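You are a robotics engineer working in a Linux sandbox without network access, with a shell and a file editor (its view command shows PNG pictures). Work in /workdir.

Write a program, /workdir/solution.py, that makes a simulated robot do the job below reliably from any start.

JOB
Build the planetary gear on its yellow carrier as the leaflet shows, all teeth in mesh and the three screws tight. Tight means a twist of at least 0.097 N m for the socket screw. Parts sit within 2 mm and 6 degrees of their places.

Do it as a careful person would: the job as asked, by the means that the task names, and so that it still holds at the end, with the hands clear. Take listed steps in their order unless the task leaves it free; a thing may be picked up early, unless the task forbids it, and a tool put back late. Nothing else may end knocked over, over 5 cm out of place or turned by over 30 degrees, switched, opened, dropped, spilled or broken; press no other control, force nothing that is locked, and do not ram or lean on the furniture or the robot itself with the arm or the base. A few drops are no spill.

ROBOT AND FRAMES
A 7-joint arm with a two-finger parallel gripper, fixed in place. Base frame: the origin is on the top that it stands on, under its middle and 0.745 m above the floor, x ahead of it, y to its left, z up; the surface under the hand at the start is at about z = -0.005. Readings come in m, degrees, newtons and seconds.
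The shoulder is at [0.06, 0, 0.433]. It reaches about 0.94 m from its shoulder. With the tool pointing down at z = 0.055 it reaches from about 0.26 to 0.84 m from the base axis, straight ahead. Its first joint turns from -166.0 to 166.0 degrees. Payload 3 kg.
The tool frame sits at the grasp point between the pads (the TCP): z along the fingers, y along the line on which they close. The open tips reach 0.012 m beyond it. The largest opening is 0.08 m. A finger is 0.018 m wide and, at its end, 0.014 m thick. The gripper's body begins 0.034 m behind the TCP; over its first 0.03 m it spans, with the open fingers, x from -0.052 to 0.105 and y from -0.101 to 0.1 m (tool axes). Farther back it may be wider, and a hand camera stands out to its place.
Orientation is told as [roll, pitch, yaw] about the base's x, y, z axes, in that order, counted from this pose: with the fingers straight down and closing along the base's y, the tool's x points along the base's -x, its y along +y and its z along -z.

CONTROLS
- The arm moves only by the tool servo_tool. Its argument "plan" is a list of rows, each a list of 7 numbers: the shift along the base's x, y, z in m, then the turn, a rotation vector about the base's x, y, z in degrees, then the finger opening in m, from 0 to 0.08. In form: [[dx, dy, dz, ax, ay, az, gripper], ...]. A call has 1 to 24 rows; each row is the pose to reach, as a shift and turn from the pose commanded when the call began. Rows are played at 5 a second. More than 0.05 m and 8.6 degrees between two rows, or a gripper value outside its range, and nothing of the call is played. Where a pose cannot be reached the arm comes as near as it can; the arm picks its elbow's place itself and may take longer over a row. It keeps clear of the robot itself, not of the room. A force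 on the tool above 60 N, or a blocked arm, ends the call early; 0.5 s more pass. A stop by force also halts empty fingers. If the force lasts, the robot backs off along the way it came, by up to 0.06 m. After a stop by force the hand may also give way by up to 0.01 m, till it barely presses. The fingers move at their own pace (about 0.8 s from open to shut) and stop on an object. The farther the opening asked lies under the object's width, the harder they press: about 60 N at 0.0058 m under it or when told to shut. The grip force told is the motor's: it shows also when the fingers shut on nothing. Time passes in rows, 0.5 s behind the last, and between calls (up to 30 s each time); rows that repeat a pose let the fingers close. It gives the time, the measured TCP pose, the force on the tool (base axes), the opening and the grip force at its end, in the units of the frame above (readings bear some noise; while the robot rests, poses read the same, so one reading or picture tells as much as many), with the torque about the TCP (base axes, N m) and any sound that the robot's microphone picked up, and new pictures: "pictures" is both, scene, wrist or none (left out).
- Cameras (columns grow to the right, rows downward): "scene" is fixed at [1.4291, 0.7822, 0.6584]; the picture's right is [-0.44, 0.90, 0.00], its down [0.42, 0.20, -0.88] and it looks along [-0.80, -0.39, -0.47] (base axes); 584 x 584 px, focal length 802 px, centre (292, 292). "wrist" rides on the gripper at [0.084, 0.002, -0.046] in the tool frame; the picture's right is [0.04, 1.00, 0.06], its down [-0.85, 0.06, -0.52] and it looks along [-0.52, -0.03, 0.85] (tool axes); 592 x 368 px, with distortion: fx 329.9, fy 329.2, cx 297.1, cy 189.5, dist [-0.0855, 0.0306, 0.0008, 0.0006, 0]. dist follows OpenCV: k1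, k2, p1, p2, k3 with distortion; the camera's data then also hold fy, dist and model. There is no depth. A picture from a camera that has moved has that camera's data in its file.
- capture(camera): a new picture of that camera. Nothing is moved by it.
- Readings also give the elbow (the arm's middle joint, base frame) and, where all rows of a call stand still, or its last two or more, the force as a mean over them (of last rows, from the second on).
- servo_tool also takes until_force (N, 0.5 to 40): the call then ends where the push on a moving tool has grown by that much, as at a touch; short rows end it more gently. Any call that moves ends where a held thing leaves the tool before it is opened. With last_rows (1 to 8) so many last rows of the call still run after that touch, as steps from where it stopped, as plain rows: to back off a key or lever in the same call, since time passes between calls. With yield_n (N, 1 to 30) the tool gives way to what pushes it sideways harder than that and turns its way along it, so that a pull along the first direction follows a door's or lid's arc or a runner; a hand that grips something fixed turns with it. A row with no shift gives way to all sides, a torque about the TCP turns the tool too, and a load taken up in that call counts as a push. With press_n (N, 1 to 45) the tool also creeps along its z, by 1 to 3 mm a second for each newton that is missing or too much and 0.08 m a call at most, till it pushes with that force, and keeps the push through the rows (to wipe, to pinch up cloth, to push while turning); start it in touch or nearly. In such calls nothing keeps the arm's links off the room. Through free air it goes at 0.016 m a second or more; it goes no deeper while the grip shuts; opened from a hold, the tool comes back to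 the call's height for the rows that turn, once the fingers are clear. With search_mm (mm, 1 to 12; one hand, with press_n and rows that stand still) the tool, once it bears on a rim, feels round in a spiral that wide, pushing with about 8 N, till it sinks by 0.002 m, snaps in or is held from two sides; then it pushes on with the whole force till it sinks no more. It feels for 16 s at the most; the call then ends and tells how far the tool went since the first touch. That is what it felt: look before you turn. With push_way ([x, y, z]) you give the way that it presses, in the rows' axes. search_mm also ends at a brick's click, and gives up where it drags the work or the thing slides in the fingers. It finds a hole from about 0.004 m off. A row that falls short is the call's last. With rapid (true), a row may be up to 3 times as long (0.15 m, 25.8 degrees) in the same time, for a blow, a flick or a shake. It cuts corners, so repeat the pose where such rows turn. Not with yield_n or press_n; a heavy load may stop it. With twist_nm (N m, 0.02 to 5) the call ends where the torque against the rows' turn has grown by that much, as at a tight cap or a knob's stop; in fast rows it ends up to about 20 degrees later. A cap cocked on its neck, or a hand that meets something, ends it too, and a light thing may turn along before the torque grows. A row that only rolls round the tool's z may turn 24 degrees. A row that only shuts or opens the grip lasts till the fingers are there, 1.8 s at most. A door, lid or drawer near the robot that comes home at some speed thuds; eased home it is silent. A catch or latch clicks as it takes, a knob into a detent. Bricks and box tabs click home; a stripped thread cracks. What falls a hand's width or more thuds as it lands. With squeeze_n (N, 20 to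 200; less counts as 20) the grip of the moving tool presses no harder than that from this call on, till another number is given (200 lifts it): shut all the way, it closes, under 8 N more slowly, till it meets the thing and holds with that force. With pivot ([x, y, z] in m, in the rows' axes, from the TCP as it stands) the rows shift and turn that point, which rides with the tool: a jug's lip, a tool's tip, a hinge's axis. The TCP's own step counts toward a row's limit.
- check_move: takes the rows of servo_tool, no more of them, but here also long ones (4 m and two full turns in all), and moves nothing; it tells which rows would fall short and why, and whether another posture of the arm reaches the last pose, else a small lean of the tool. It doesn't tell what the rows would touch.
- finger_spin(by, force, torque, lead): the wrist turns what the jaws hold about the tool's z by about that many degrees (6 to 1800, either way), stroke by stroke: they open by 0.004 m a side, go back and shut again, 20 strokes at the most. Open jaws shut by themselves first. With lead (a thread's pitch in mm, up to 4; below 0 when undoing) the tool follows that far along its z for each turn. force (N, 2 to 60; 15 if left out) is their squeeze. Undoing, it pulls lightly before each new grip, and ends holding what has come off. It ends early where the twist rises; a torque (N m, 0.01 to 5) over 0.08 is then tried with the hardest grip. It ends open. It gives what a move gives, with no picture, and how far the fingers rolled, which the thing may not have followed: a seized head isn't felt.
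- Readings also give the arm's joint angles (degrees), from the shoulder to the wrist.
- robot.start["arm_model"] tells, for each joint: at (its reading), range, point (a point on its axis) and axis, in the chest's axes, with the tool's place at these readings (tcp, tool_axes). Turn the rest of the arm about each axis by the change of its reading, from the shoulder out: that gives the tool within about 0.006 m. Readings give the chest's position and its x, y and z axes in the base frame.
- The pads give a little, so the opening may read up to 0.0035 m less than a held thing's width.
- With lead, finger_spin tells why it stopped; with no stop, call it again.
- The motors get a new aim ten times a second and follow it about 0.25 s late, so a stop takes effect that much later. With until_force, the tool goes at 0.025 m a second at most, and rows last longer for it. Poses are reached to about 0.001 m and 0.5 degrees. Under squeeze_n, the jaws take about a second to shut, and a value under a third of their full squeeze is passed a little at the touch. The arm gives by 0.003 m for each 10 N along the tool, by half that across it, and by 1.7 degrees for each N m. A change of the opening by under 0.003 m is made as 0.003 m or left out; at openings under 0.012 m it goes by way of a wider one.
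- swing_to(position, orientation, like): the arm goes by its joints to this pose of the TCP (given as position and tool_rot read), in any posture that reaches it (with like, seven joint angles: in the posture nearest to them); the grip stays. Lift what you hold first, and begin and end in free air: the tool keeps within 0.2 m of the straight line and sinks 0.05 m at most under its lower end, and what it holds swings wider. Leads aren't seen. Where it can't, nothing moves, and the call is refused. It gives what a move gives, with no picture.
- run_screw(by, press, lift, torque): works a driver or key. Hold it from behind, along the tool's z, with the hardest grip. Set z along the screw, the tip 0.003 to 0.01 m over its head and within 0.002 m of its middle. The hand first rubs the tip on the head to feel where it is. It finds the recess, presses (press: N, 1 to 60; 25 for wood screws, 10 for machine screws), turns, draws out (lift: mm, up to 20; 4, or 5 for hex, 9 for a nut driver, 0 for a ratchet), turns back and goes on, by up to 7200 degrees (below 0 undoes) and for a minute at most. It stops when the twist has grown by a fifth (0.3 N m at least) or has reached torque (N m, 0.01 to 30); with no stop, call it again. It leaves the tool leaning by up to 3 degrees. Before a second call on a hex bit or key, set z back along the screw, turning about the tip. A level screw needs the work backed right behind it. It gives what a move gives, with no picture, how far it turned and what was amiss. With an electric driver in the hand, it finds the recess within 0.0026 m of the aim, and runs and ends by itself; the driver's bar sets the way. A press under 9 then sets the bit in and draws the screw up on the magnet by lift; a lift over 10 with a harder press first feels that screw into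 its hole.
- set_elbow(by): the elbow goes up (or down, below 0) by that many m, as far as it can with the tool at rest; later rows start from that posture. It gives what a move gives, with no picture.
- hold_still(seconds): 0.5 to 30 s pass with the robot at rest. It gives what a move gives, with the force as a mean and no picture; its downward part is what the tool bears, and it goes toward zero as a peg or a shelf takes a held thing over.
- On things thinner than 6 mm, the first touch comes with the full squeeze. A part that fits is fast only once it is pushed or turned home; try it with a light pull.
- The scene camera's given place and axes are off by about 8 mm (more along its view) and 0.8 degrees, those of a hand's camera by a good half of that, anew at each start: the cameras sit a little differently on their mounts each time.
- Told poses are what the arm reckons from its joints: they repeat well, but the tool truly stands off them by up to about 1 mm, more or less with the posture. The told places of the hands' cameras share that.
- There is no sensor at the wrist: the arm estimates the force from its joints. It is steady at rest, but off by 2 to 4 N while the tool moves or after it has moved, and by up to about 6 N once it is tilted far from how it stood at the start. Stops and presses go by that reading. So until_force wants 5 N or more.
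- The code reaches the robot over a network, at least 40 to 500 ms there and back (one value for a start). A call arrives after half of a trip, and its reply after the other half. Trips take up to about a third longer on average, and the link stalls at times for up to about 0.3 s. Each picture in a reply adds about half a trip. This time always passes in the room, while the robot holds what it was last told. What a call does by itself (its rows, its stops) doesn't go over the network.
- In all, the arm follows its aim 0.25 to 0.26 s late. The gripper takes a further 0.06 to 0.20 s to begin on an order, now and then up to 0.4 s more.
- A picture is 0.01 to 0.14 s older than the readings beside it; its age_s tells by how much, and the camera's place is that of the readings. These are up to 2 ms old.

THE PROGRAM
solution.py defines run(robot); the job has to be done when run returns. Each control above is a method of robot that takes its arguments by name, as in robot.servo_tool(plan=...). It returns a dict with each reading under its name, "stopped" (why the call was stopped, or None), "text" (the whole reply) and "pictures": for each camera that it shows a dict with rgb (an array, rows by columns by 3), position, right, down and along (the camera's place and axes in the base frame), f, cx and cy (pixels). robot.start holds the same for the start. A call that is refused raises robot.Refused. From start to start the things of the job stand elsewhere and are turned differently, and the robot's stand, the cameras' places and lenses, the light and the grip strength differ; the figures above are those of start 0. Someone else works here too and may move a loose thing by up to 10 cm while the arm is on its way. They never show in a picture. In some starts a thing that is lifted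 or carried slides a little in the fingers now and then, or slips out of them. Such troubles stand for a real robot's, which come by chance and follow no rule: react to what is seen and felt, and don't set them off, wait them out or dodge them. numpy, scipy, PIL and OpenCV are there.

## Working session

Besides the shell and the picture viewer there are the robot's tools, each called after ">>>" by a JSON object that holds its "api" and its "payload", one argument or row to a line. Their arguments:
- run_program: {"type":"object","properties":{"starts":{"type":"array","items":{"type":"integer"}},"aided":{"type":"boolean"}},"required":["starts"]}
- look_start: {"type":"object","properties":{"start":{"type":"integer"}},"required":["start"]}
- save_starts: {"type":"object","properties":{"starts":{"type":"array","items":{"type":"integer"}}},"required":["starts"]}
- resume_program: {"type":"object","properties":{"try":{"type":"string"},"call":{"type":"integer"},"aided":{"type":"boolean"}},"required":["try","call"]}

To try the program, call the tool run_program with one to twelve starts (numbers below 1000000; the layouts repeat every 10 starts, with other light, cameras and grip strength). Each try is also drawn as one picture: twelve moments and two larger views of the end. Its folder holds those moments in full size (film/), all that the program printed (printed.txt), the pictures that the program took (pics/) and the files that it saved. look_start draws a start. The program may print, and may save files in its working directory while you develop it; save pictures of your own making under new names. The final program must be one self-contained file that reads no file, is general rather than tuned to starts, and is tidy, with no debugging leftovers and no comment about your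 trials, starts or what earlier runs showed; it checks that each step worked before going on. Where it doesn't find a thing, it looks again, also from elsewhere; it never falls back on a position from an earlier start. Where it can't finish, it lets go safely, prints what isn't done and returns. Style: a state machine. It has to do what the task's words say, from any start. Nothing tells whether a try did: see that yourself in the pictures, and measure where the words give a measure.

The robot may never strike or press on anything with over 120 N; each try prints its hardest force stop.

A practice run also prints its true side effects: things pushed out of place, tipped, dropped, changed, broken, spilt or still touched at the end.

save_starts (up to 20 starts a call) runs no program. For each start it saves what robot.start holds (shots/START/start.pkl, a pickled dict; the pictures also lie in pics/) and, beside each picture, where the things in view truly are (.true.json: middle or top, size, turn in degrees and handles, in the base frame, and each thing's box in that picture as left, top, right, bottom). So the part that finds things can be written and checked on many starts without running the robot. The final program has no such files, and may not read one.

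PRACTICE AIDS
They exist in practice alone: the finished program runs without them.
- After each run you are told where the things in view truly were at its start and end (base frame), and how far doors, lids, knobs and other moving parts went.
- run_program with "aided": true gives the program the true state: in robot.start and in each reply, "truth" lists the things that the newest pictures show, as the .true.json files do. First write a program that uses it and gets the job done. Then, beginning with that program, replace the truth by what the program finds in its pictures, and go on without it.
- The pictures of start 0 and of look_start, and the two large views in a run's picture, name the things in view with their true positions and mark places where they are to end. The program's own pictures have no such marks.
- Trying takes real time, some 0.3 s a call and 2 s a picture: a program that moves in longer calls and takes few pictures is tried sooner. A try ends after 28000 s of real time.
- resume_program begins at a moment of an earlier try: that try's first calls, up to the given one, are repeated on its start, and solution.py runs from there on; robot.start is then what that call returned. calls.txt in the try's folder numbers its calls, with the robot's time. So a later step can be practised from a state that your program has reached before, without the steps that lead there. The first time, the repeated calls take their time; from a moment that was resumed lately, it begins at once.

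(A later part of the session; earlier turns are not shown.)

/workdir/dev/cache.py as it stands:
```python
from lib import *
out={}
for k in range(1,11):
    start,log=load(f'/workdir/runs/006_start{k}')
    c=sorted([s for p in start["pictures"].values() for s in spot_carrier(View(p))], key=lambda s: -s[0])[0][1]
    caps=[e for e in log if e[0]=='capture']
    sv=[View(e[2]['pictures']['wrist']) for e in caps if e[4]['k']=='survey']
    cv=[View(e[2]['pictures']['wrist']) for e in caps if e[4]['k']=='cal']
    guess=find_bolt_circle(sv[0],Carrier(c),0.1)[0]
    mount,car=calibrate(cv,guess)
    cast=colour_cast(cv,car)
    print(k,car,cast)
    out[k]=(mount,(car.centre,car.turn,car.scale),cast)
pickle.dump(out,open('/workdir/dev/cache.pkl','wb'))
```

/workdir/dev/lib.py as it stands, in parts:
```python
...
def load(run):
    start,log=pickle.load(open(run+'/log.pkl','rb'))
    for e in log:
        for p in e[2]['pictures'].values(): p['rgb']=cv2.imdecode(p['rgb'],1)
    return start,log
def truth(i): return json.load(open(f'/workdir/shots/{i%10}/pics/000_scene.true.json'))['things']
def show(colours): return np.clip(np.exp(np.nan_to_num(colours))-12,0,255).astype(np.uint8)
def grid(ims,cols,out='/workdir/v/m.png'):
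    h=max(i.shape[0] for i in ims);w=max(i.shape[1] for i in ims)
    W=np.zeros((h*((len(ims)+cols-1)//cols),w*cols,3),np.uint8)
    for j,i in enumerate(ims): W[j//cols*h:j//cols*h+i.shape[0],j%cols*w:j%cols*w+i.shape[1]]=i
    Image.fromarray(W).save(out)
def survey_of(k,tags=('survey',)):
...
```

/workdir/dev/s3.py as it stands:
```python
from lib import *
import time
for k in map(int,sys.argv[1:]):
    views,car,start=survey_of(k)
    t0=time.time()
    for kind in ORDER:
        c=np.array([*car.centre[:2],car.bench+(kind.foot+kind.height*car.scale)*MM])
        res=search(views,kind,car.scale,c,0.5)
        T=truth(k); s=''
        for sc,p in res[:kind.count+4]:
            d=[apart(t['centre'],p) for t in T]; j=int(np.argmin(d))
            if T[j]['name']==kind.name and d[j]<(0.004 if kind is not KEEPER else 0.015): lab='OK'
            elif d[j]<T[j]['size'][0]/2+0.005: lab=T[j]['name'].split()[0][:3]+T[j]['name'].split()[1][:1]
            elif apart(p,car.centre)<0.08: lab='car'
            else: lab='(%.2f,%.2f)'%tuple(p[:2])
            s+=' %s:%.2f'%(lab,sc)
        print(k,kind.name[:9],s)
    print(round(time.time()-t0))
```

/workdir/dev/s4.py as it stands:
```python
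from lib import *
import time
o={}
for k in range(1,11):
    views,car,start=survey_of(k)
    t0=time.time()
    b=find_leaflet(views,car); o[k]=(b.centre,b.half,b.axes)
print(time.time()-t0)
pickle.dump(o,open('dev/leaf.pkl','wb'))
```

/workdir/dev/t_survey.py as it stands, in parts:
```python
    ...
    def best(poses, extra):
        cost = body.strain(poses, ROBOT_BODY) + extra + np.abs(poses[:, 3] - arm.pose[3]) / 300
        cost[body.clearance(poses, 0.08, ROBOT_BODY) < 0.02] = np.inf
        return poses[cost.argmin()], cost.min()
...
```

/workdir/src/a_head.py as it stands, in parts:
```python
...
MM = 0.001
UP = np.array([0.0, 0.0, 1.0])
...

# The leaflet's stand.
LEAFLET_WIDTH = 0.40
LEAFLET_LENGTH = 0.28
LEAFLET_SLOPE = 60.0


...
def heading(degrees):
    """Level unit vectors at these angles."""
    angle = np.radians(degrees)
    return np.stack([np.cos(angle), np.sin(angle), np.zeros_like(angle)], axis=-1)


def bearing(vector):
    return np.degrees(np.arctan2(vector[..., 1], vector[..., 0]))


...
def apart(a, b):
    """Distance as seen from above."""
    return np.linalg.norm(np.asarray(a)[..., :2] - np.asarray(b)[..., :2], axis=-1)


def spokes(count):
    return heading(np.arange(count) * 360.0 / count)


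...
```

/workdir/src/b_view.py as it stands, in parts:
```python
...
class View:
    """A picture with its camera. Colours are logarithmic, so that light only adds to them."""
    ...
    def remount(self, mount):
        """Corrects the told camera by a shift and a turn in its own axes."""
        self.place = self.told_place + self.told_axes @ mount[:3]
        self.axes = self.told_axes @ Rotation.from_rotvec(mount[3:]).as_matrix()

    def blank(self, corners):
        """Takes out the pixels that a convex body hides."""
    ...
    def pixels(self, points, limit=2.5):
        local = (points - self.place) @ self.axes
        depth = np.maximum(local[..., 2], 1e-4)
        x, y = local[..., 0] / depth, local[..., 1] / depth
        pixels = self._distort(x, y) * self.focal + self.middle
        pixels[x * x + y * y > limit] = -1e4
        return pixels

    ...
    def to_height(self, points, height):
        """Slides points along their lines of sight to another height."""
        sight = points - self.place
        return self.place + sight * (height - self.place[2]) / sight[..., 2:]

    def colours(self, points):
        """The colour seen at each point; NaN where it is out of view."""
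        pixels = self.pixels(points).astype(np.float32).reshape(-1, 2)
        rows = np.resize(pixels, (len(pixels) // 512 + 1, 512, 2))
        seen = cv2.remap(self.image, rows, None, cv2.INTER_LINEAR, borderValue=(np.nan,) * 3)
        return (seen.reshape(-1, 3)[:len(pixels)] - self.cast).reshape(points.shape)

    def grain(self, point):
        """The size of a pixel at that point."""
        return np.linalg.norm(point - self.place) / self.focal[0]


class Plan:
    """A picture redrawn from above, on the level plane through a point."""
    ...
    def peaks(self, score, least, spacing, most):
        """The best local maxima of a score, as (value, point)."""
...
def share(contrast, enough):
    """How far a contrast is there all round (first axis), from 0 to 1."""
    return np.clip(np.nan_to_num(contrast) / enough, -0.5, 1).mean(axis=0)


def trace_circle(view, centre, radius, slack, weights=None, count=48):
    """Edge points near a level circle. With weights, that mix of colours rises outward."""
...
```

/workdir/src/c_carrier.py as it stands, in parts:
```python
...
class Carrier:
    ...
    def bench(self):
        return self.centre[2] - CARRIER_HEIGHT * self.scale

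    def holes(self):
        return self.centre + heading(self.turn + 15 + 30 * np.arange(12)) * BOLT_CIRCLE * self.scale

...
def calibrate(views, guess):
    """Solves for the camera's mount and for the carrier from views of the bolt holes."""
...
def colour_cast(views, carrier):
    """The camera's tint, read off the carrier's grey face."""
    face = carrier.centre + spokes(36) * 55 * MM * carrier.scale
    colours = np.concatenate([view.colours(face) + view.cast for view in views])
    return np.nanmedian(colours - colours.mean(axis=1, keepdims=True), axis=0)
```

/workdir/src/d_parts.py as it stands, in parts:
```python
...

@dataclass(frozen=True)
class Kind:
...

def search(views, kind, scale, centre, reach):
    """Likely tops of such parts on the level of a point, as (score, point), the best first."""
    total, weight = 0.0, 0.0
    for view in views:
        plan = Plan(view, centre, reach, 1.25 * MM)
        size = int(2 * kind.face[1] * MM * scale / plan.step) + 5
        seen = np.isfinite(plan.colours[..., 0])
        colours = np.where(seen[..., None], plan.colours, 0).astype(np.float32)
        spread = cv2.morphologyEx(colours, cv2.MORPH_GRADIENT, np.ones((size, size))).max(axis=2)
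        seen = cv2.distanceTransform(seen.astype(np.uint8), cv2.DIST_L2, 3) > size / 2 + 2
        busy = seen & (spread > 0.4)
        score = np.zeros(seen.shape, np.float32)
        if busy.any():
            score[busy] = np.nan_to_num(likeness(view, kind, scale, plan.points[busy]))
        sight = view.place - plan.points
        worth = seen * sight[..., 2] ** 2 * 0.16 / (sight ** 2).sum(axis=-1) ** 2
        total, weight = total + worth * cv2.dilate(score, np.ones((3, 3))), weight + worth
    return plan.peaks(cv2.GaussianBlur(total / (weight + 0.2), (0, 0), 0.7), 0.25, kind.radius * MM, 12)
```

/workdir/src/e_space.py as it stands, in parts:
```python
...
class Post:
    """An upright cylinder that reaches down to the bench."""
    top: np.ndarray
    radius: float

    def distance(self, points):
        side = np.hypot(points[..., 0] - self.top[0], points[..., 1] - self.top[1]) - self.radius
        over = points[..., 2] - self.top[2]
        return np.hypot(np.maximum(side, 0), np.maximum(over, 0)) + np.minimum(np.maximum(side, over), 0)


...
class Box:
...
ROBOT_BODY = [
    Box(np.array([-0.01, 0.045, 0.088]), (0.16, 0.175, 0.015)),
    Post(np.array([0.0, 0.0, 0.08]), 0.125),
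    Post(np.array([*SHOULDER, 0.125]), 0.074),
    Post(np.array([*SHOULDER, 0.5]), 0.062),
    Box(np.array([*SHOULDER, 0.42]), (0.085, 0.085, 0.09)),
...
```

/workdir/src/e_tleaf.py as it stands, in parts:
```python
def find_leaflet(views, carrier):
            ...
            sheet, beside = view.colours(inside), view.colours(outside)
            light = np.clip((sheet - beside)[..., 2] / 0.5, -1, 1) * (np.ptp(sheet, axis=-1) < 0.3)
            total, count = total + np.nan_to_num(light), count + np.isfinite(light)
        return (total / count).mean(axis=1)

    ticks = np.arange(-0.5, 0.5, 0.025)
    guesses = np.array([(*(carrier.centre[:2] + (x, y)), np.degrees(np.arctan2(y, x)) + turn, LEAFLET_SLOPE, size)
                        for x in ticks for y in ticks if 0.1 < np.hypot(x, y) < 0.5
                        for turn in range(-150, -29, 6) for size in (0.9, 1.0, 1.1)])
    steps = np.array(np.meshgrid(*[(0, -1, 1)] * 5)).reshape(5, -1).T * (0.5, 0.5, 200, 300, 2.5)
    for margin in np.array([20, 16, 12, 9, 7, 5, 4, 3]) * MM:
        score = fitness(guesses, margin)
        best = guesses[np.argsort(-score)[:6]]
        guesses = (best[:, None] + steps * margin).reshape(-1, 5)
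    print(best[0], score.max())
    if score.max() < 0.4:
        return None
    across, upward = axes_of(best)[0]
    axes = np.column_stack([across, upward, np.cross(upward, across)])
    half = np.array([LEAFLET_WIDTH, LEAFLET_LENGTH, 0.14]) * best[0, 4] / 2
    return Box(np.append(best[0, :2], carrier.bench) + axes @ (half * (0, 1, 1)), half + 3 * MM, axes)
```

```bash
cd /workdir && python3 - <<'EOF'
s=open('src/e_tleaf.py').read()
s=s.replace("for size in (0.9, 1.0, 1.1)])","for size in (0.95, 1.1)])")
s=s.replace('''        guesses = (best[:, None] + steps * margin).reshape(-1, 5)
''','''        slid = [(*(best[0, :2] + heading(best[0, 2])[:2] * shift), *best[0, 2:4], size)
                for shift in np.arange(-0.08, 0.08, 0.004) for size in np.arange(0.8, 1.3, 0.02)]
        guesses = np.vstack([*(best[:, None] + steps * margin), slid])
''')
open('src/e_tleaf.py','w').write(s)
s=open('src/d_parts.py').read()
a=s.index('@dataclass(frozen=True)'); b=s.index('def search(')
s=s[:a]+'''RED, BLUE, WARM = (1, 0, 0), (0, 0, 1), (1, 0, -1)
GREY = (-0.3, 0.22)


@dataclass(frozen=True)
class Kind:
    """A kind of part. Lengths are nominal, in mm.

    A cue (mix, a, b, enough) says that a mix of colours is stronger on circle a than on circle b,
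    or, with no mix, that they differ. A circle is a radius, or a radius and a depth under the top.
    """
    name: str
    count: int
    radius: float
    height: float
    foot: float  # how high above the bench it is laid out
    warmth: tuple  # the range of red over blue on the first circle
    cues: tuple
    teeth: int = 0
    pitch_radius: float = 0.0
    tooth_height: float = 0.0


BUTTON = Kind("thrust button", 1, 10, 8, 0, GREY, ((BLUE, 8, 13, 0.5), (BLUE, 3, 19, 0.45)))
WASHER = Kind("thrust washer", 3, 15, 4, 18, (0.3, 3), ((RED, 9, 5.5, 0.3), (RED, 13, 5.5, 0.3), (None, 13, 17, 0.3)))
BEARING = Kind("needle bearing", 3, 9, 20, 9, (0.35, 3), ((RED, 7.6, 4, 0.7), (None, 7.8, 11, 0.2)))
PLANET = Kind("planet gear", 3, 21, 20, 9, GREY, ((BLUE, 12.5, 7.5, 0.8), (BLUE, 14.5, 23, 0.5)), 15, 18, 20)
SUN = Kind("sun gear", 1, 17.5, 62.5, 0, GREY,
           ((BLUE, 4, 10, 0.4), ((-1, 0, 1), (11, 42.5), (24, 42.5), 0.18), (BLUE, (11, 42.5), (19, 42.5), 0.2)), 12, 14.3, 20)
RING = Kind("ring gear", 1, 62.7, 24, 0, GREY, (((-1, 0, 1), 59, 70, 0.2), ((-1, 0, 1), 59, 45, 0.2), (BLUE, 59, 50, 0.3)), 42, 53.5, 24)
COLLAR = Kind("spacer collar", 3, 12, 8, 18, GREY, (((-1, 0, 0), 9, 18, 0.4), ((-1, 0, 1), 9, 18, 0.25), ((-1, 0, 1), 9, 1.5, 0.2)))
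KEEPER = Kind("keeper plate", 1, 46, 22, 0, (-3, -0.4), ((BLUE, 12, 6, 0.5), (BLUE, 12, (52, 13), 0.3)), 3, 24, 8.6)
SCREW = Kind("socket screw", 3, 5, 6, 24, (-0.3, 0.45), (((-1, 0, 0), 3, 8, 0.7), ((-1, 0, 0), 3, 16, 0.8), ((-1, 0, 1), 3, 14, 0.15)))
ORDER = (BUTTON, WASHER, BEARING, PLANET, SUN, RING, COLLAR, KEEPER, SCREW)


def likeness(view, kind, scale, tops):
    """How much each place looks like the top of such a part, from 0 to 1."""
    score, alive = np.ones(len(tops)), np.arange(len(tops))

    def ring(circle):
        radius, depth = np.append(circle, 0)[:2]
        return view.colours(tops[alive] + (spokes(12)[:, None] * radius - UP * depth) * MM * scale)

    warmth = np.median(ring(kind.cues[0][1]) @ WARM, axis=0)
    score *= np.nan_to_num(np.clip(1 + np.minimum(warmth - kind.warmth[0], kind.warmth[1] - warmth) / 0.25, 0, 1))
    for mix, first, second, enough in kind.cues:
        alive = np.flatnonzero(score > 0.1)
        change = ring(first) - ring(second)
        score[alive] *= share(np.linalg.norm(change, axis=-1) if mix is None else change @ mix, enough)
    return score * (score > 0.1)


'''+s[b:]
s=s.replace("size = int(2 * kind.face[1] * MM * scale / plan.step) + 5","size = int(2 * kind.radius * MM * scale / plan.step) + 3")
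s=s.replace("np.nan_to_num(likeness(view, kind, scale, plan.points[busy]))","likeness(view, kind, scale, plan.points[busy])").replace("0.7), 0.25,","0.7), 0.15,")
open('src/d_parts.py','w').write(s)
s=open('dev/s3.py').read()
s=s.replace("    t0=time.time()\n","""    t0=time.time()
    lf=Box(*pickle.load(open('dev/leaf.pkl','rb'))[k])
    for v in views:
        for b in (lf,ROBOT_BODY[0]):
            g=np.array(np.meshgrid(*[np.linspace(-1,1,9)]*3)).reshape(3,-1).T
            v.blank(b.centre+(g*b.half)@b.axes.T if b is not lf else b.centre+(g[g[:,2]==-1]*b.half)@b.axes.T)
""")
s=s.replace("res[:kind.count+4]","[r for r in res if apart(r[1],car.centre)>0.08][:kind.count+2]").replace("0.004 if","0.006 if").replace("        print(k,kind.name[:9],s)","        print(kind.name.split()[0][:3]+kind.name.split()[1][:1]+':'+s.replace('OK:0','').replace(':0',''),end=' | ')")
open('dev/s3.py','w').write(s)
EOF
python3 dev/s4.py; python3 dev/s3.py 1 2 3 4 5 & python3 dev/s3.py 6 7 8 9 10 > v/o.txt; wait; cat v/o.txt
```

```text
[  0.4646  -0.3322 -47.7651  60.3      1.1325] 0.857843137254902
[ 0.0986  0.5218 98.244  58.8     1.0175] 0.6831362657580997
[ 0.4558  0.3276 20.6992 61.5     0.9075] 0.8061765355556284
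[ 0.3627  0.4419 46.8598 60.      0.9825] 0.9175357876735879
[ 0.457   0.1083 14.1449 61.2     1.02  ] 0.9123535777947543
[ 0.4352  0.3167 43.5651 61.2     1.1   ] 0.9166507512095747
[   0.4529    0.0457 -185.9454   60.6       1.08  ] 0.7119951146171692
[ 0.3654  0.3415 54.9625 58.8     1.05  ] 0.8908426521812228
[ 0.2458  0.5232 37.8623 61.2     0.8525] 0.8079127048699339
[   0.4778    0.0645 -201.0699   60.6       1.    ] 0.8883933762056638
2.443835973739624
thrb: .90 sung.49 plag.32 | thrw: .89 .89 .79 plag.52 spac.51 | neeb: .91 .91 .90 (0.47,-0.72).60 (0.49,-0.69).56 | plag: .88 .85 .84 | sung: .40 keep.25 plag.19 | ring: .82 | spac: .77 .77 .74 | keep: .80 | socs: (0.49,-0.69).83 (0.51,-0.66).79 (0.47,-0.72).79 (0.05,-0.12).34 spac.31 | 10
thrb: .91 sung.44 (-0.08,0.84).42 | thrw: .77 .65 .62 spac.53 spac.52 | neeb: .65 .61 .56 (0.43,0.75).51 (0.39,0.75).44 | plag: .81 .77 .76 | sung: .42 | ring: .77 | spac: .60 .53 .52 | keep: .82 | socs: (0.43,0.75).72 (0.36,0.76).69 (0.39,0.75).63 (0.31,0.78).32 (0.30,0.77).28 | 10
thrb: .94 sung.52 plag.39 | thrw: .91 .84 .74 spac.43 spac.43 | neeb: .73 .73 .72 (0.89,0.11).54 (0.89,0.14).53 | plag: .88 .85 .81 | sung: .48 plag.25 thrb.22 | ring: .84 | spac: .85 .83 .82 (0.24,0.30).35 | keep: .89 | socs: (0.89,0.11).75 (0.89,0.17).74 (0.89,0.14).72 (0.90,0.23).46 (0.23,0.29).38 | 9
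thrb: .90 plag.36 plag.36 | thrw: .84 .83 .82 plag.48 plag.46 | neeb: .85 .84 .76 (0.69,0.55).48 (0.66,0.57).45 | plag: .74 .73 .72 | sung: .69 keep.25 | ring: .84 | spac: | keep: .56 | socs: (0.63,0.58).83 (0.66,0.57).80 (0.69,0.55).78 (0.60,0.62).32 | 9
thrb: .90 sung.46 plag.42 | thrw: .90 .89 .89 plag.53 plag.46 | neeb: .89 .89 .82 (0.88,-0.09).57 (0.87,-0.12).57 | plag: .88 .86 .81 sung.17 | sung: .44 plag.26 keep.16 | ring: .84 | spac: .75 .70 .69 | keep: .84 | socs: (0.88,-0.09).84 (0.87,-0.12).83 (0.89,-0.05).82 (0.91,0.00).71 (0.13,-0.03).31 | 8
thrb: .89 sung.52 plag.41 | thrw: .84 .75 .69 spac.61 spac.59 | neeb: .71 .66 .65 (0.80,0.32).60 (0.78,0.34).53 | plag: .81 .81 .79 | sung: .72 keep.21 keep.17 | ring: .84 | spac: .69 .67 .66 | keep: .93 | socs: (0.75,0.36).85 (0.80,0.32).83 (0.78,0.34).82 (0.72,0.41).47 spac.30 | 10
thrb: .89 sung.40 plag.36 | thrw: .65 .49 plag.44 .38 spac.37 | neeb: .68 .59 .52 (0.00,0.38).49 (0.01,0.31).45 | plag: .82 .73 .70 | sung: keep.34 .28 thrw.23 | ring: ring.21 | spac: .74 .71 .63 | keep: | socs: (0.00,0.31).68 (-0.00,0.38).67 (0.00,0.34).66 spac.32 spac.31 | 9
thrb: .92 plag.36 sung.34 | thrw: .83 .71 .68 plag.52 plag.47 | neeb: .79 .79 .75 (0.69,0.43).56 (0.72,0.41).55 | plag: .86 .83 .77 | sung: .57 | ring: .91 | spac: .74 .74 .72 | keep: .90 | socs: (0.69,0.43).78 (0.66,0.44).78 (0.72,0.41).76 (0.62,0.48).50 spac.37 | 9
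thrb: .88 (0.10,0.28).51 sung.45 | thrw: .92 .91 .89 spac.58 plag.55 | neeb: .90 .89 .84 (0.69,0.56).58 (0.66,0.58).54 | plag: .90 .90 .86 | sung: .37 plag.18 | ring: .85 | spac: .84 .72 .71 (0.06,0.43).17 | keep: .85 | socs: (0.64,0.60).84 (0.66,0.58).83 (0.69,0.56).83 (0.59,0.64).46 (0.05,0.43).36 | 10
thrb: .92 plag.38 plag.36 | thrw: .92 .90 .86 plag.44 plag.43 | neeb: .91 .91 .90 (0.02,0.35).53 (0.01,0.38).46 | plag: .90 .89 .88 | sung: .55 plag.38 plag.21 | ring: .90 | spac: .78 .73 .71 | keep: .85 | socs: (0.02,0.35).72 (0.01,0.39).68 (-0.01,0.42).62 (0.02,0.30).46 spac.33 | 10
```

```bash
cd /workdir && cat > dev/s1.py <<'EOF'
from lib import *
ims=[]
for k in map(int,sys.argv[1:]):
    views,car,start=survey_of(k)
    b=Box(*pickle.load(open('dev/leaf.pkl','rb'))[k])
    cs=np.array([b.centre+b.axes@(b.half*s) for s in [(-1,-1,-1),(1,-1,-1),(1,1,-1),(-1,1,-1),(-1,-1,-1)]])
    b=ROBOT_BODY[0]
    cs2=np.array([b.centre+b.axes@(np.array(b.half)*s) for s in [(-1,-1,1),(1,-1,1),(1,1,1),(-1,1,1),(-1,-1,1)]])
    line=np.vstack([np.linspace(c[:-1],c[1:],80).reshape(-1,3) for c in (cs,cs2)])
    for v in views:
        im=show(v.image).copy()
        for p in v.pixels(line): cv2.circle(im,(int(p[0]),int(p[1])),2,(0,255,0),-1)
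        ims.append(cv2.resize(im,None,fx=.47,fy=.47,interpolation=cv2.INTER_AREA))
grid(ims,7)
EOF
python3 dev/s1.py 7 4 3 9 2
```

```text
(no output)
```

View /workdir/v/m.png

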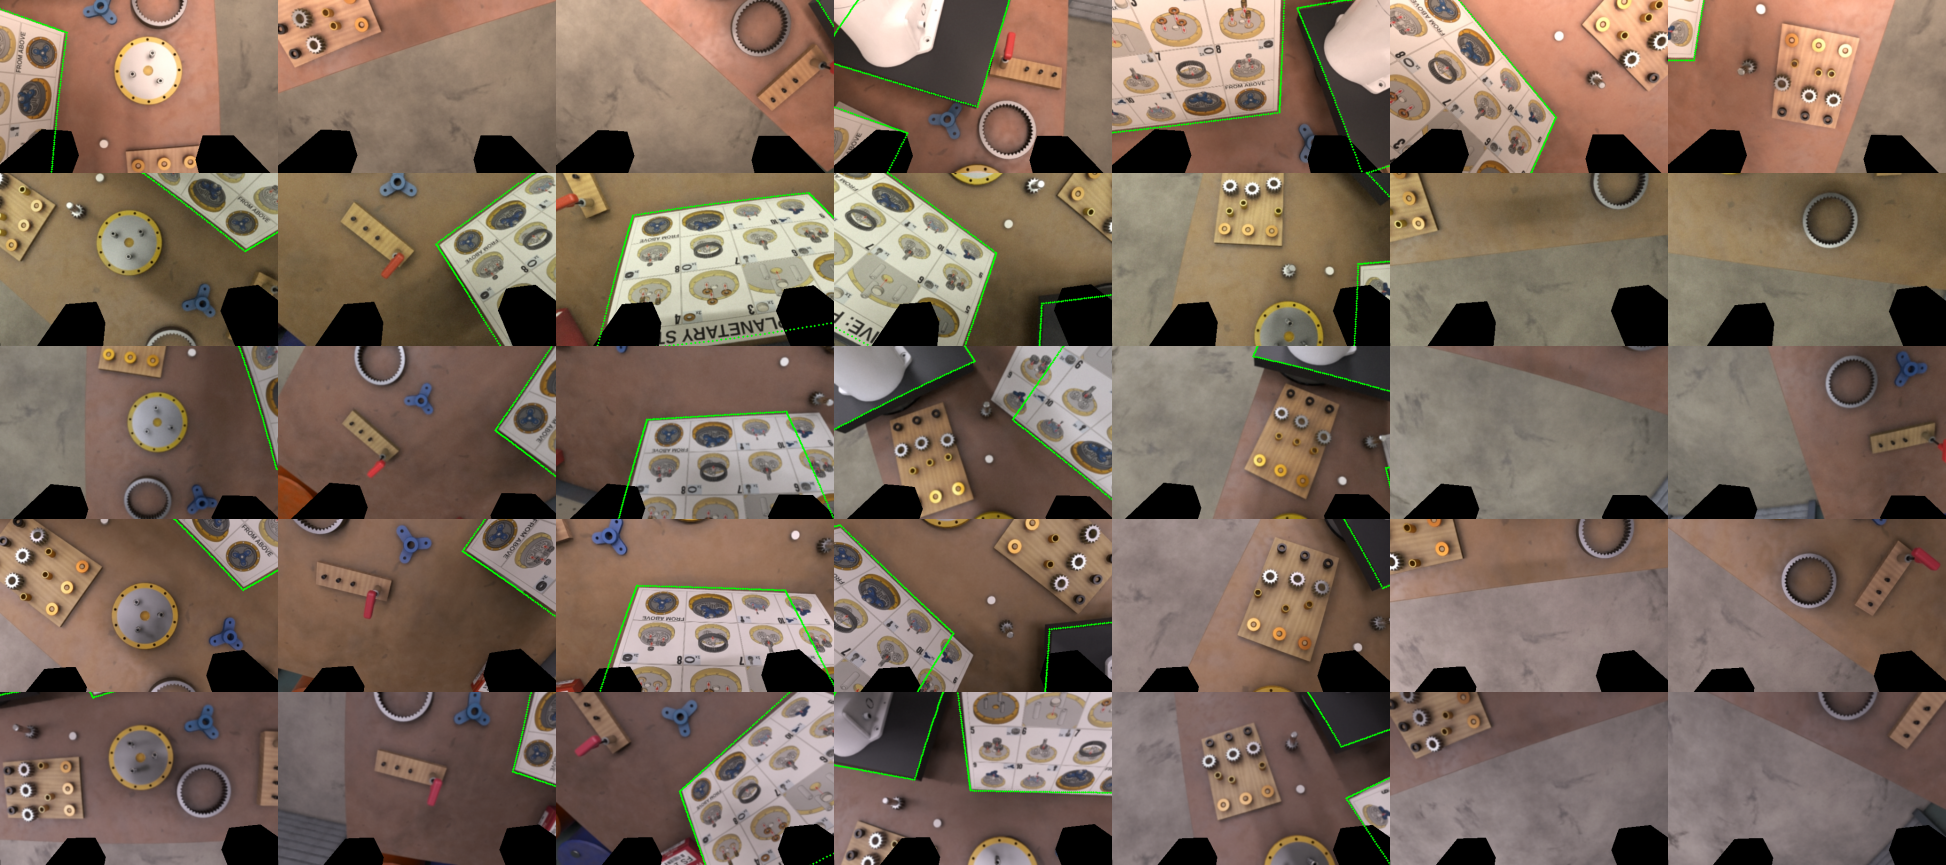

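```bash
cd /workdir && cat dev/g3.py | head -20; cat > src/e_tleaf.py <<'EOF'


def find_leaflet(views, carrier):
    """The leaflet's stand: a light sheet that leans back from an edge on the bench.

    A guess is the middle of that edge (x, y), its bearing, the sheet's slope and its size.
    """
    # Places on the outline, the way into the sheet there, and whether an edge belongs there.
    outline = np.array([(u, 0, 0, 1, 1) for u in np.linspace(-0.47, 0.47, 11)]
                       + [(side / 2, v, -side, 0, 1) for side in (-1, 1) for v in (0.08, 0.2, 0.35, 0.5)]
                       + [(side * u, 0, 0, 1, -1) for side in (-1, 1) for u in (0.53, 0.56, 0.6)])

    def axes_of(guesses):
        back, slope = heading(guesses[:, 2] + 90), np.radians(guesses[:, 3:4])
        return np.stack([heading(guesses[:, 2]), back * np.cos(slope) + UP * np.sin(slope)], axis=1)

    def fitness(guesses, margin):
        feet = np.insert(guesses[:, :2], 2, carrier.bench, axis=1)[:, None]
        rim = outline[:, :2] * LEAFLET_SIZE[:2] * guesses[:, 4, None, None]
        inside, outside = (feet + (rim + outline[:, 2:4] * way) @ axes_of(guesses) for way in (margin, -margin))
        total, count = 0, 0.2
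        for view in views:
            sheet, beside = view.colours(inside), view.colours(outside)
            light = np.clip((sheet - beside)[..., 2] / 0.45, 0, 1) * (np.ptp(sheet, axis=-1) < 0.3)
            total, count = total + np.nan_to_num(light), count + np.isfinite(light)
        return total / count @ outline[:, 4] / (outline[:, 4] > 0).sum()

    ticks = np.arange(-0.5, 0.5, 0.02)
    guesses = np.array([(*(carrier.centre[:2] + (x, y)), np.degrees(np.arctan2(y, x)) + turn, LEAFLET_SLOPE, size)
                        for x in ticks for y in ticks if 0.1 < np.hypot(x, y) < 0.5
                        for turn in range(-150, -29, 5) for size in (0.95, 1.1)])
    steps = np.array(np.meshgrid(*[(0, -1, 1)] * 5)).reshape(5, -1).T * (0.5, 0.5, 200, 300, 2.5)
    for margin in np.array([14, 11, 9, 7, 6, 5, 4, 4]) * MM:
        score = fitness(guesses, margin)
        best = guesses[np.argsort(-score)[:8]]
        slid = [(*(best[0, :2] + heading(best[0, 2])[:2] * shift), *best[0, 2:4], size)
                for shift in np.arange(-0.08, 0.08, 0.004) for size in np.arange(0.8, 1.3, 0.02)]
        guesses = np.vstack([*(best[:, None] + steps * margin), slid])
    if score.max() < 0.4:
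        return None
    across, upward = axes_of(best)[0]
    axes = np.column_stack([across, upward, np.cross(upward, across)])
    half = LEAFLET_SIZE * best[0, 4] / 2
    return Box(np.append(best[0, :2], carrier.bench) + axes @ (half * (0, 1, 1)), half + 4 * MM, axes)
EOF
python3 - <<'EOF'
s=open('src/a_head.py').read()
s=s.replace("LEAFLET_WIDTH = 0.40\nLEAFLET_LENGTH = 0.28\n","LEAFLET_SIZE = np.array([0.40, 0.30, 0.14])\n")
open('src/a_head.py','w').write(s)
s=open('src/c_carrier.py').read()
s=s.replace('''    colours = np.concatenate([view.colours(face) + view.cast for view in views])
    return np.nanmedian(colours - colours.mean(axis=1, keepdims=True), axis=0)''','''    colours = np.concatenate([view.colours(face) + view.cast for view in views])
    unclipped = colours[colours.max(axis=1) <= np.nanpercentile(colours.max(axis=1), 30)]
    return np.median(unclipped - unclipped.mean(axis=1, keepdims=True), axis=0)
''').rstrip()+'\n'
open('src/c_carrier.py','w').write(s)
s=open('dev/s4.py').read().replace("o[k]=(b.centre,b.half,b.axes)","o[k]=(b.centre,b.half,b.axes); print(k,b.half[0]/.2,np.degrees(np.arcsin(b.axes[2,1])))")
open('dev/s4.py','w').write(s)
EOF
python3 dev/cache.py | sed 's/Carrier.*))//'; python3 dev/s4.py; python3 dev/s3.py 7 & python3 dev/s3.py 2 > v/o.txt; wait; cat v/o.txt
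```

```text
import sys,json; sys.path.insert(0,'dev')
from g0 import *
from PIL import Image
ims=[]
for i in (0,1,2,13,4,5,6,17,18,9):
    d=pickle.load(open(f'shots/{i}/start.pkl','rb')); c=Cam(d['pictures']['scene'])
    t=json.load(open(f'shots/{i}/pics/000_scene.true.json'))['things']
    m=np.mean([x['centre'] for x in t if x['name'][:4] in('ring','sun ')],0)
    im=c.rect(m,0.0,.55,.0025)
    px=lambda p:(int((p[0]-m[0]+.55)/.0025),int((m[1]-p[1]+.55)/.0025))
    for r in (.01,.2,.78): cv2.circle(im,px([.06,0]),int(r/.0025),(0,255,0))
    cv2.putText(im,str(i),(5,20),0,.7,(0,255,0),2)
    ims.append(im)
ims+=[ims[0]*0]*2
Image.fromarray(np.vstack([np.hstack(ims[i:i+4]) for i in (0,4,8)])).save('v/m.png')
1  [-0.0173  0.0207 -0.0047]
2  [ 0.0275 -0.0314  0.0039]
3  [ 0.0037  0.0029 -0.0072]
4  [ 0.0305  0.031  -0.0602]
5  [ 0.0262  0.0021 -0.0277]
6  [ 0.0081  0.0225 -0.0279]
7  [ 0.0996 -0.0101 -0.089 ]
8  [ 0.0718 -0.0147 -0.056 ]
9  [ 0.0385 -0.0225 -0.017 ]
10  [ 0.0143 -0.0239  0.0097]
1 1.1475000000000004 61.50000000000001
2 1.0300000000000002 56.099999999999994
3 1.1325 60.300000000000004
4 1.0075 58.5
5 1.0225 64.2
6 1.1150000000000002 64.2
7 1.1025000000000003 60.00000000000001
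8 1.0650000000000004 62.1
9 1.0525000000000002 66.30000000000001
10 1.0275 58.199999999999996
5.807572841644287
thrb: .89 sung.40 plag.36 | thrw: .62 .49 plag.44 .38 spac.37 | neeb: .66 .59 .52 (0.00,0.38).49 (0.01,0.31).45 | plag: .82 .73 .70 | sung: keep.34 .28 thrw.23 | ring: ring.21 | spac: .74 .71 .63 | keep: | socs: (0.00,0.31).68 (-0.00,0.38).67 (0.00,0.34).66 spac.32 spac.31 | 9
thrb: .91 sung.44 (-0.08,0.84).42 | thrw: .77 .65 .62 spac.53 spac.52 | neeb: .64 .60 .56 (0.43,0.75).49 (0.39,0.75).43 | plag: .81 .77 .76 | sung: .42 | ring: .77 | spac: .60 .53 .52 | keep: .82 | socs: (0.43,0.75).72 (0.36,0.76).69 (0.39,0.75).63 (0.31,0.78).32 (0.30,0.77).28 | 11
```

```bash
cd /workdir && git init -q 2>/dev/null; printf 'runs\nshots\nv\npics\nstart0\n' > .gitignore
mv src/e_space.py src/c_space.py.tmp; mv src/c_carrier.py src/d_carrier.py; mv src/c_space.py.tmp src/c_space.py; rm src/d_parts.py
python3 - <<'EOF'
s=open('/workdir/src/e_tleaf.py').read()
s=s.replace("its bearing, the sheet's slope and its size","its bearing and the sheet's size")
s=s.replace("np.radians(guesses[:, 3:4])","np.radians(LEAFLET_SLOPE)").replace("guesses[:, 4, None, None]","guesses[:, 3, None, None]").replace("turn, LEAFLET_SLOPE, size)","turn, size)")
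s=s.replace("[(0, -1, 1)] * 5)).reshape(5, -1).T * (0.5, 0.5, 200, 300, 2.5)","[(0, -1, 1)] * 4)).reshape(4, -1).T * (0.5, 0.5, 200, 2.5)").replace("*best[0, 2:4], size","best[0, 2], size").replace("best[0, 4] / 2","best[0, 3] / 2")
s+='''

def find_key(views, carrier, screws):
    """The key that stands with its red handle at one end of the row of screws."""
    middle = np.mean([screw.top for screw in screws], axis=0)
    middle[2] = carrier.bench + KEY_HEIGHT - 12 * MM
    plans = [Plan(view, middle, 0.2, 2 * MM) for view in views]
    red = np.fmin.reduce([plan.colours[..., 0] - plan.colours[..., 1] for plan in plans])
    blobs, count = ndimage.label(ndimage.binary_opening(red > np.nanmedian(red) + 0.35, iterations=2))
    if not count:
        return None
    handle = plans[0].points[blobs == 1 + np.bincount(blobs.ravel())[1:].argmax()]
    if not 100 < len(handle) < 1500:
        return None
    (x, y), size, turn = cv2.minAreaRect((handle[:, :2] / MM).astype(np.float32))
    axes = np.column_stack([heading(turn), heading(turn + 90), UP])
    return Box(np.array([x * MM, y * MM, carrier.bench]), (*(np.array(size) / 2 + 4) * MM, KEY_HEIGHT), axes)
'''
open('/workdir/src/e_tleaf.py','w').write(s)
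s=open('/workdir/src/a_head.py').read()
s=s.replace("# The leaflet's stand.","# What else stands on the bench.").replace("LEAFLET_SLOPE = 60.0\n","LEAFLET_SLOPE = 60.5\nKEY_HEIGHT = 0.12\n")
open('/workdir/src/a_head.py','w').write(s)
s=open('/workdir/src/c_space.py').read()
s=s.replace('''    """An upright cylinder that reaches down to the bench."""
    top: np.ndarray
    radius: float
''','''    """An upright cylinder or tube that reaches down to the bench."""
    top: np.ndarray
    radius: float
    bore: float = -1.0
''').replace('''        side = np.hypot(points[..., 0] - self.top[0], points[..., 1] - self.top[1]) - self.radius
''','''        out = np.hypot(points[..., 0] - self.top[0], points[..., 1] - self.top[1])
        side = np.maximum(out - self.radius, self.bore - out)
''')
open('/workdir/src/c_space.py','w').write(s)
EOF
cat > src/e_parts.py <<'EOF'


# ---------------------------------------------------------------------------- the loose parts

RED, BLUE, DARK, COOL = (1, 0, 0), (0, 0, 1), (-1, 0, 0), (-1, 0, 1)
LIGHTER, DARKER = (0.5, 0.5, 0.5), (-0.5, -0.5, -0.5)
GREY = (-0.3, 0.22)
ALL, FAR, NEAR = 0, 1, -1


@dataclass(frozen=True)
class Kind:
    """A kind of part. Lengths are nominal, in mm; depths count down from its top.

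    A cue (mix, a, b, enough) says that a mix of colours is stronger on circle a than on circle b
    or, with no mix, that they differ. A circle is a radius, or a radius and a depth.
    An edge (radius, depth, mix, side) is a circle where the mix rises outward.
    """
    name: str
    count: int
    radius: float
    height: float
    foot: float  # how high above the bench it is laid out
    seat: float  # how high above the carrier's face its foot belongs
    entry: float  # the height at which its foot first meets the work
    grip: tuple  # the width between the pads, and how deep the tips go
    warmth: tuple  # the range of red over blue on the first circle of its cues
    cues: tuple
    edges: tuple
    teeth: tuple = (0, 0, 0)  # their number, and the circle on which they show

    @property
    def central(self):
        return self.count == 1


BUTTON = Kind(
    "thrust button", 1, radius=10, height=8, foot=0, seat=-4, entry=0, grip=(20, 5), warmth=GREY,
    cues=((BLUE, 8, 13, 0.5), (BLUE, 3, 19, 0.45)),
    edges=((10, 1, DARKER, FAR), (10, 7, DARKER, NEAR)))
WASHER = Kind(
    "thrust washer", 3, radius=15, height=4, foot=18, seat=0, entry=36, grip=(30, 4.5), warmth=(0.3, 3),
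    cues=((RED, 9, 5.5, 0.3), (RED, 13, 5.5, 0.3), (None, 13, 17, 0.3)),
    edges=((14.7, 0, None, ALL), (6.9, 0, RED, ALL)))
BEARING = Kind(
    "needle bearing", 3, radius=9, height=20, foot=9, seat=4, entry=36, grip=(18, 12), warmth=(0.35, 3),
    cues=((RED, 7.6, 4, 0.7), (None, 7.8, 11, 0.2)),
    edges=((6.8, 0, RED, ALL),))
PLANET = Kind(
    "planet gear", 3, radius=21, height=20, foot=9, seat=4, entry=36, grip=(41.5, 11), warmth=GREY,
    cues=((BLUE, 12.5, 7.5, 0.8), (BLUE, 14.5, 23, 0.5)),
    edges=((10.5, 0, LIGHTER, ALL),), teeth=(15, 17.5, 0.5))
SUN = Kind(
    "sun gear", 1, radius=17.5, height=62.5, foot=0, seat=4, entry=24, grip=(16, 20), warmth=GREY,
    cues=((BLUE, 4, 10, 0.4), (COOL, (11, 42.5), (24, 42.5), 0.18), (BLUE, (11, 42.5), (19, 42.5), 0.2)),
    edges=((6.05, 0, DARKER, ALL),), teeth=(12, 13.8, 43))
RING = Kind(
    "ring gear", 1, radius=62.7, height=24, foot=0, seat=0, entry=24, grip=(12, 19), warmth=GREY,
    cues=((COOL, 59, 70, 0.2), (COOL, 59, 45, 0.2), (BLUE, 59, 50, 0.3)),
    edges=((62.1, 0, (0.6, 0, -1), ALL),), teeth=(42, 53.8, 0.5))
COLLAR = Kind(
    "spacer collar", 3, radius=12, height=8, foot=18, seat=24, entry=36, grip=(24, 7), warmth=GREY,
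    cues=((DARK, 9, 18, 0.4), (COOL, 9, 18, 0.25), (COOL, 9, 1.5, 0.2)),
    edges=((12, 0.7, (1, 0, -0.5), FAR), (12, 7.3, (1, 0, -0.5), NEAR)))
KEEPER = Kind(
    "keeper plate", 1, radius=46, height=22, foot=0, seat=32, entry=66.5, grip=(32, 11), warmth=(-3, -0.4),
    cues=((BLUE, 12, 6, 0.5), (COOL, 12, (52, 13), 0.4)),
    edges=((8.9, 0, BLUE, ALL),), teeth=(3, 26, 13.4))
SCREW = Kind(
    "socket screw", 3, radius=5, height=6, foot=24, seat=40.6, entry=40.6, grip=(10, 5.3), warmth=(-0.3, 0.45),
    cues=((DARK, 3, 8, 0.7), (DARK, 3, 16, 0.8), (COOL, 3, 14, 0.15)),
    edges=((5, 0.4, LIGHTER, FAR), (5, 6, LIGHTER, NEAR)))
ORDER = (BUTTON, WASHER, BEARING, PLANET, SUN, RING, COLLAR, KEEPER, SCREW)


@dataclass(eq=False)
class Part:
    kind: Kind
    top: np.ndarray
    unit: float  # the true length of a nominal mm
    turn: float = 0.0  # the bearing of a tooth or arm

    def shape(self):
        kind, top, unit = self.kind, self.top, self.unit
        if kind is SUN:
            return [Post(top, 8 * unit), Post(top - UP * 42.5 * unit, kind.radius * unit)]
        if kind is KEEPER:
            return [Post(top, 16 * unit), Post(top - UP * 13.4 * unit, kind.radius * unit)]
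        return [Post(top, kind.radius * unit, 50 * unit if kind is RING else -1.0)]


def likeness(view, kind, unit, tops):
    """How much each place looks like the top of such a part, from 0 to 1."""
    alive = np.arange(len(tops))

    def ring(circle):
        radius, depth = np.append(circle, 0)[:2]
        return view.colours(tops[alive] + (spokes(12)[:, None] * radius - UP * depth) * unit)

    def mean(values):
        return np.nansum(values, axis=0) / np.maximum(np.isfinite(values).sum(axis=0), 8)

    warmth = -mean(ring(kind.cues[0][1]) @ COOL)
    score = np.clip(1 + np.minimum(warmth - kind.warmth[0], kind.warmth[1] - warmth) / 0.25, 0, 1)
    for mix, first, second, enough in kind.cues:
        alive = np.flatnonzero(score > 0.1)
        change = ring(first) - ring(second)
        change = np.linalg.norm(change, axis=-1) if mix is None else change @ mix
        score[alive] *= mean(np.clip(change / enough, -0.5, 1))
    return score * (score > 0.1)


def search(views, kind, unit, centre, reach):
    """Likely tops of such parts on the level of a point, as (score, point), the best first."""
    total, weight = 0.0, 0.0
    for view in views:
        plan = Plan(view, centre, reach, 1.25 * MM)
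        window = (int(2 * kind.radius * unit / plan.step) + 7,) * 2
        seen = cv2.blur(np.isfinite(plan.colours[..., 0]).astype(np.float32), window)
        spread = cv2.morphologyEx(np.nan_to_num(plan.colours), cv2.MORPH_GRADIENT, np.ones(window))
        busy = (seen > 0.6) & (spread.max(axis=2) > 0.4)
        score = np.zeros(seen.shape, np.float32)
        score[busy] = likeness(view, kind, unit, plan.points[busy])
        sight = view.place - plan.points
        worth = (seen > 0.6) * seen ** 4 * (0.4 * sight[..., 2] / (sight ** 2).sum(axis=-1)) ** 2
        total, weight = total + worth * cv2.dilate(score, np.ones((3, 3))), weight + worth
    return plan.peaks(cv2.GaussianBlur(total / (weight + 0.1), (0, 0), 0.7), 0.2, kind.radius * unit, 12)


def measure(views, part, height_doubt):
    """The part where its round edges lie in close views, or None if they are not there."""
    kind, unit, top = part.kind, part.unit, part.top
    for slack in (2.2 * MM, 1.4 * MM, 1.1 * MM):
        traces = []
        for view in views:
            for radius, depth, mix, side in kind.edges:
                centre = top - UP * depth * unit
                points = trace_circle(view, centre, radius * unit, slack, mix, 72)
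                away = np.cos(np.radians(bearing(points - centre) - bearing(points - view.place)))
                traces.append((view, points[side * away >= 0], radius, depth))
        radii = sorted({radius for radius, *_ in kind.edges})

        def misses(values):
            return [(apart(view.to_height(points, values[2] - depth * unit), values)
                     - radius * unit - values[3 + radii.index(radius)]) / MM for view, points, radius, depth in traces]

        def all_misses(values):
            return np.concatenate([*misses(values), values[3:] / MM, [0.3 * (values[2] - part.top[2]) / height_doubt]])

        fit = least_squares(all_misses, np.append(top, np.zeros(len(radii))), loss="cauchy", f_scale=0.2, x_scale=MM)
        top = fit.x[:3]
    hits = np.reshape([(np.abs(miss) < 0.35).sum() for miss in misses(fit.x)], (len(views), -1)).sum(axis=1)
    support = hits.min() / sum(72 if side == ALL else 36 for *_, side in kind.edges)
    NOTE("measure", kind.name, top, "moved", (top - part.top) / MM, "bias", fit.x[3:] / MM, "support", round(support, 2))
    if support < 0.4 or np.abs(fit.x[3:]).max() > 0.8 * MM:
        return None
    return replace(part, top=top, turn=tooth_bearing(views, kind, unit, top)[0] if kind.teeth[0] else 0.0)


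def tooth_bearing(views, kind, unit, top):
    """The bearing of one tooth, and how clearly the teeth show, from 0 to 1."""
    count, radius, depth = kind.teeth
    angles = np.arange(0, 360, 0.5)
    circles = top - UP * depth * unit + heading(angles) * (radius + np.linspace(-1, 1, 5))[:, None, None] * unit
    wave, power = 0, 1e-9
    for view in views:
        shade = view.colours(circles).mean(axis=0) @ (COOL if kind is KEEPER else BLUE)
        seen = np.isfinite(shade)
        shade = np.nan_to_num(shade)
        trend, cover = ndimage.uniform_filter1d([shade, seen], len(angles) // count, mode="wrap")
        ripple = (shade - trend) * (cover > 0.999)
        wave, power = wave + ripple @ np.exp(1j * count * np.radians(angles)), power + np.abs(ripple).sum()
    return np.angle(wave, deg=True) / count, abs(wave) / power
EOF
cat >> dev/lib.py <<'EOF'
def NOTE(*a): print(*a)
EOF
cat > dev/s6.py <<'EOF'
from lib import *
log=pickle.load(open('runs/003_start0/log.pkl','rb'))
vs=[(n,View(r['pictures']['wrist'])) for n,r in log if 'wrist' in r.get('pictures',{})]
print([n for n,v in vs])
g=Carrier(np.array([.436,.256,.016]),51,1.05)
mount,car=calibrate([v for n,v in vs if np.isfinite(v.colours(g.holes())).mean()>.7],g)
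print(mount,car)
for n,v in vs: v.remount(mount)
u=car.scale*MM
for kind in ORDER:
    T=[np.array([*t['centre'][:2],t['foot_top_z'][1]]) for t in truth(0) if t['name']==kind.name]
    if kind is SCREW: T=[np.array([*p,car.bench+.03]) for p in ((.02,.35),(.01,.39),(-.01,.42))]
    for top in T:
        use=sorted([v for n,v in vs if np.isfinite(v.colours(top+spokes(8)*kind.radius*u)).all()],key=lambda v:v.grain(top))[:3]
        r=search(use,kind,u,top,0.018)
        if not r: print(kind.name,'none'); continue
        p=measure(use,Part(kind,r[0][1],u),2*MM)
        if p and kind.teeth[0]: print('    ',np.array([tooth_bearing([v],kind,u,p.top) for v in use]).round(2).tolist())
EOF
python3 dev/s6.py
```

```text
['car', 'car', 'car', 'car', 'car', 'car', 'car', 'car', 'car', 'car', 'car', 'car', 'car', 'car', 'car', 'fing', 'fing', 'washer', 'washer', 'bearing', 'bearing', 'planet', 'planet', 'collar', 'collar', 'sun', 'sun', 'button', 'button', 'ring', 'ring', 'keeper', 'keeper', 'screw', 'screw', 'screw', 'key', 'key']
[-0.0013 -0.002  -0.0024 -0.0022 -0.0007  0.0014] Carrier(centre=array([0.4358, 0.2558, 0.016 ]), turn=np.float64(50.975218468716825), scale=np.float64(1.0489230005680912))
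measure thrust button [0.5771 0.1966 0.0027] moved [ 0.6032 -0.1937 -0.2958] bias [0.0557] support 0.76
measure thrust washer [0.5497 0.4398 0.0162] moved [ 0.2237  0.3359 -0.833 ] bias [ 0.057  -0.0295] support 0.52
measure thrust washer [0.5546 0.3872 0.0161] moved [ 0.0547 -0.5705 -0.9457] bias [ 0.0227 -0.    ] support 0.72
measure thrust washer [0.5595 0.3337 0.0158] moved [-0.0305 -1.266  -1.222 ] bias [-0.4642  0.4578] support 0.81
measure needle bearing [0.6148 0.4545 0.0249] moved [ 0.2835 -0.0194 -0.1043] bias [0.0025] support 0.32
measure needle bearing [0.6167 0.409  0.0248] moved [ 0.1737  0.4724 -0.1797] bias [-0.0261] support 0.35
measure needle bearing [0.6235 0.3266 0.024 ] moved [ 0.0319 -1.4363 -1.0244] bias [-0.4871] support 0.42
measure planet gear [0.66   0.4539 0.0251] moved [0.7162 0.3824 0.1347] bias [-0.1136] support 0.22
measure planet gear [0.6805 0.4002 0.0233] moved [ 2.2522 -0.5504 -1.7004] bias [-0.1317] support 0.17
measure planet gear [0.6659 0.3398 0.0245] moved [ 0.6742 -0.2354 -0.5171] bias [-0.8066] support 0.35
measure sun gear [0.6627 0.2034 0.0603] moved [ 0.2044 -0.3297 -0.7489] bias [0.0021] support 0.88
     [[14.88, 0.7], [14.34, 0.62], [14.55, 0.67]]
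measure ring gear [0.2165 0.3398 0.0193] moved [-0.2024 -0.9004 -0.7025] bias [0.3652] support 0.61
     [[2.22, 0.76], [1.02, 0.22]]
measure spacer collar [0.731  0.4574 0.0237] moved [-1.9513 -0.8256  2.6545] bias [-0.5523] support 0.42
measure spacer collar [0.7416 0.4066 0.0207] moved [ 2.5751 -0.1773 -0.3392] bias [0.214] support 0.82
measure spacer collar [0.747  0.3532 0.0207] moved [ 2.9631 -1.8306 -0.3451] bias [0.1822] support 0.81
measure keeper plate [0.2249 0.1956 0.018 ] moved [-0.6072 -0.8999 -0.0446] bias [-0.3017] support 0.82
     [[27.19, 0.61], [45.67, 0.37]]
measure socket screw [0.0163 0.3509 0.0258] moved [-0.7443 -1.0569  0.7766] bias [-0.6142] support 0.44
measure socket screw [0.0021 0.3836 0.0259] moved [1.376  0.3595 0.9497] bias [-0.0032] support 0.69
measure socket screw [-0.0108  0.4173  0.0258] moved [-2.7517  0.3458  0.7714] bias [0.0137] support 0.75
```

```bash
cd /workdir && cat >> dev/lib.py <<'EOF'
def crop(v,kind,u,top,size=240):
    R=min(kind.radius,70)*u*1.25+0.003
    p=Plan(v,top,R,2*R/size); im=show(p.colours).copy()
    px=lambda q:tuple(((v.to_height(q,top[2])[:2]-top[:2]+R)/p.step*16).round().astype(int).tolist())
    for radius,depth,mix,side in kind.edges:
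        c=top-UP*depth*u
        for q in c+spokes(24)*radius*u: cv2.circle(im,px(q),8,(0,255,255),-1,shift=4)
        pts=trace_circle(v,c,radius*u,1.4*MM,mix,72)
        away=np.cos(np.radians(bearing(pts-c)-bearing(pts-v.place)))
        for q in pts[side*away>=0]: cv2.circle(im,px(q),12,(255,0,0),-1,shift=4)
    return im
EOF
cat > dev/s7.py <<'EOF'
from lib import *
log=pickle.load(open('runs/003_start0/log.pkl','rb'))
vs=[(n,View(r['pictures']['wrist'])) for n,r in log if 'wrist' in r.get('pictures',{})]
for n,v in vs: v.remount(np.array([-0.0013,-0.002,-0.0024,-0.0022,-0.0007,0.0014]))
u=1.049*MM
ims=[]
for nm,kind,top in (('button',BUTTON,(.5771,.1966,.0027)),('washer',WASHER,(.5546,.3872,.0161)),('bearing',BEARING,(.6167,.409,.0248)),('planet',PLANET,(.68,.4002,.0245)),('sun',SUN,(.6627,.2034,.0603)),('ring',RING,(.2165,.3398,.0193)),('collar',COLLAR,(.7416,.4066,.0207)),('keeper',KEEPER,(.2249,.1956,.018)),('screw',SCREW,(.0021,.3836,.0259))):
    use=[v for n,v in vs if n==nm][:2]; top=np.array(top)
    p=measure(use,Part(kind,top,u),2*MM)
    if p and kind.teeth[0]: print('    ',np.array([tooth_bearing([v],kind,u,p.top) for v in use]).round(2).tolist())
    ims+=[crop(v,kind,u,p.top if p else top,260) for v in use]
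grid(ims,6)
EOF
python3 dev/s7.py
```

```text
measure thrust button [0.5771 0.1966 0.0026] moved [-0.0378 -0.0048 -0.1002] bias [0.0482] support 0.76
measure thrust washer [0.5544 0.3873 0.0164] moved [-0.1653  0.082   0.3491] bias [ 0.0336 -0.0711] support 0.91
measure needle bearing [0.6165 0.409  0.0249] moved [-0.1914 -0.0476  0.1083] bias [-0.0294] support 0.85
measure planet gear [0.68   0.4003 0.0244] moved [ 0.0447  0.0775 -0.1263] bias [0.0318] support 0.89
     [[2.9, 0.72], [2.53, 0.72]]
measure sun gear [0.6626 0.2035 0.0602] moved [-0.0781  0.1188 -0.1244] bias [-0.0067] support 0.9
     [[14.88, 0.7], [14.43, 0.62]]
measure ring gear [0.216  0.3399 0.0201] moved [-0.4954  0.15    0.8025] bias [-0.0084] support 0.65
     [[2.4, 0.76], [2.22, 0.76]]
measure spacer collar [0.7411 0.4066 0.0213] moved [-0.5149 -0.0484  0.5583] bias [0.1435] support 0.89
measure keeper plate [0.225  0.1955 0.0177] moved [ 0.1349 -0.1013 -0.2765] bias [-0.3102] support 1.0
     [[31.2, 0.67], [27.13, 0.61]]
measure socket screw [0.002  0.3835 0.0257] moved [-0.0837 -0.082  -0.205 ] bias [-0.006] support 0.75
```

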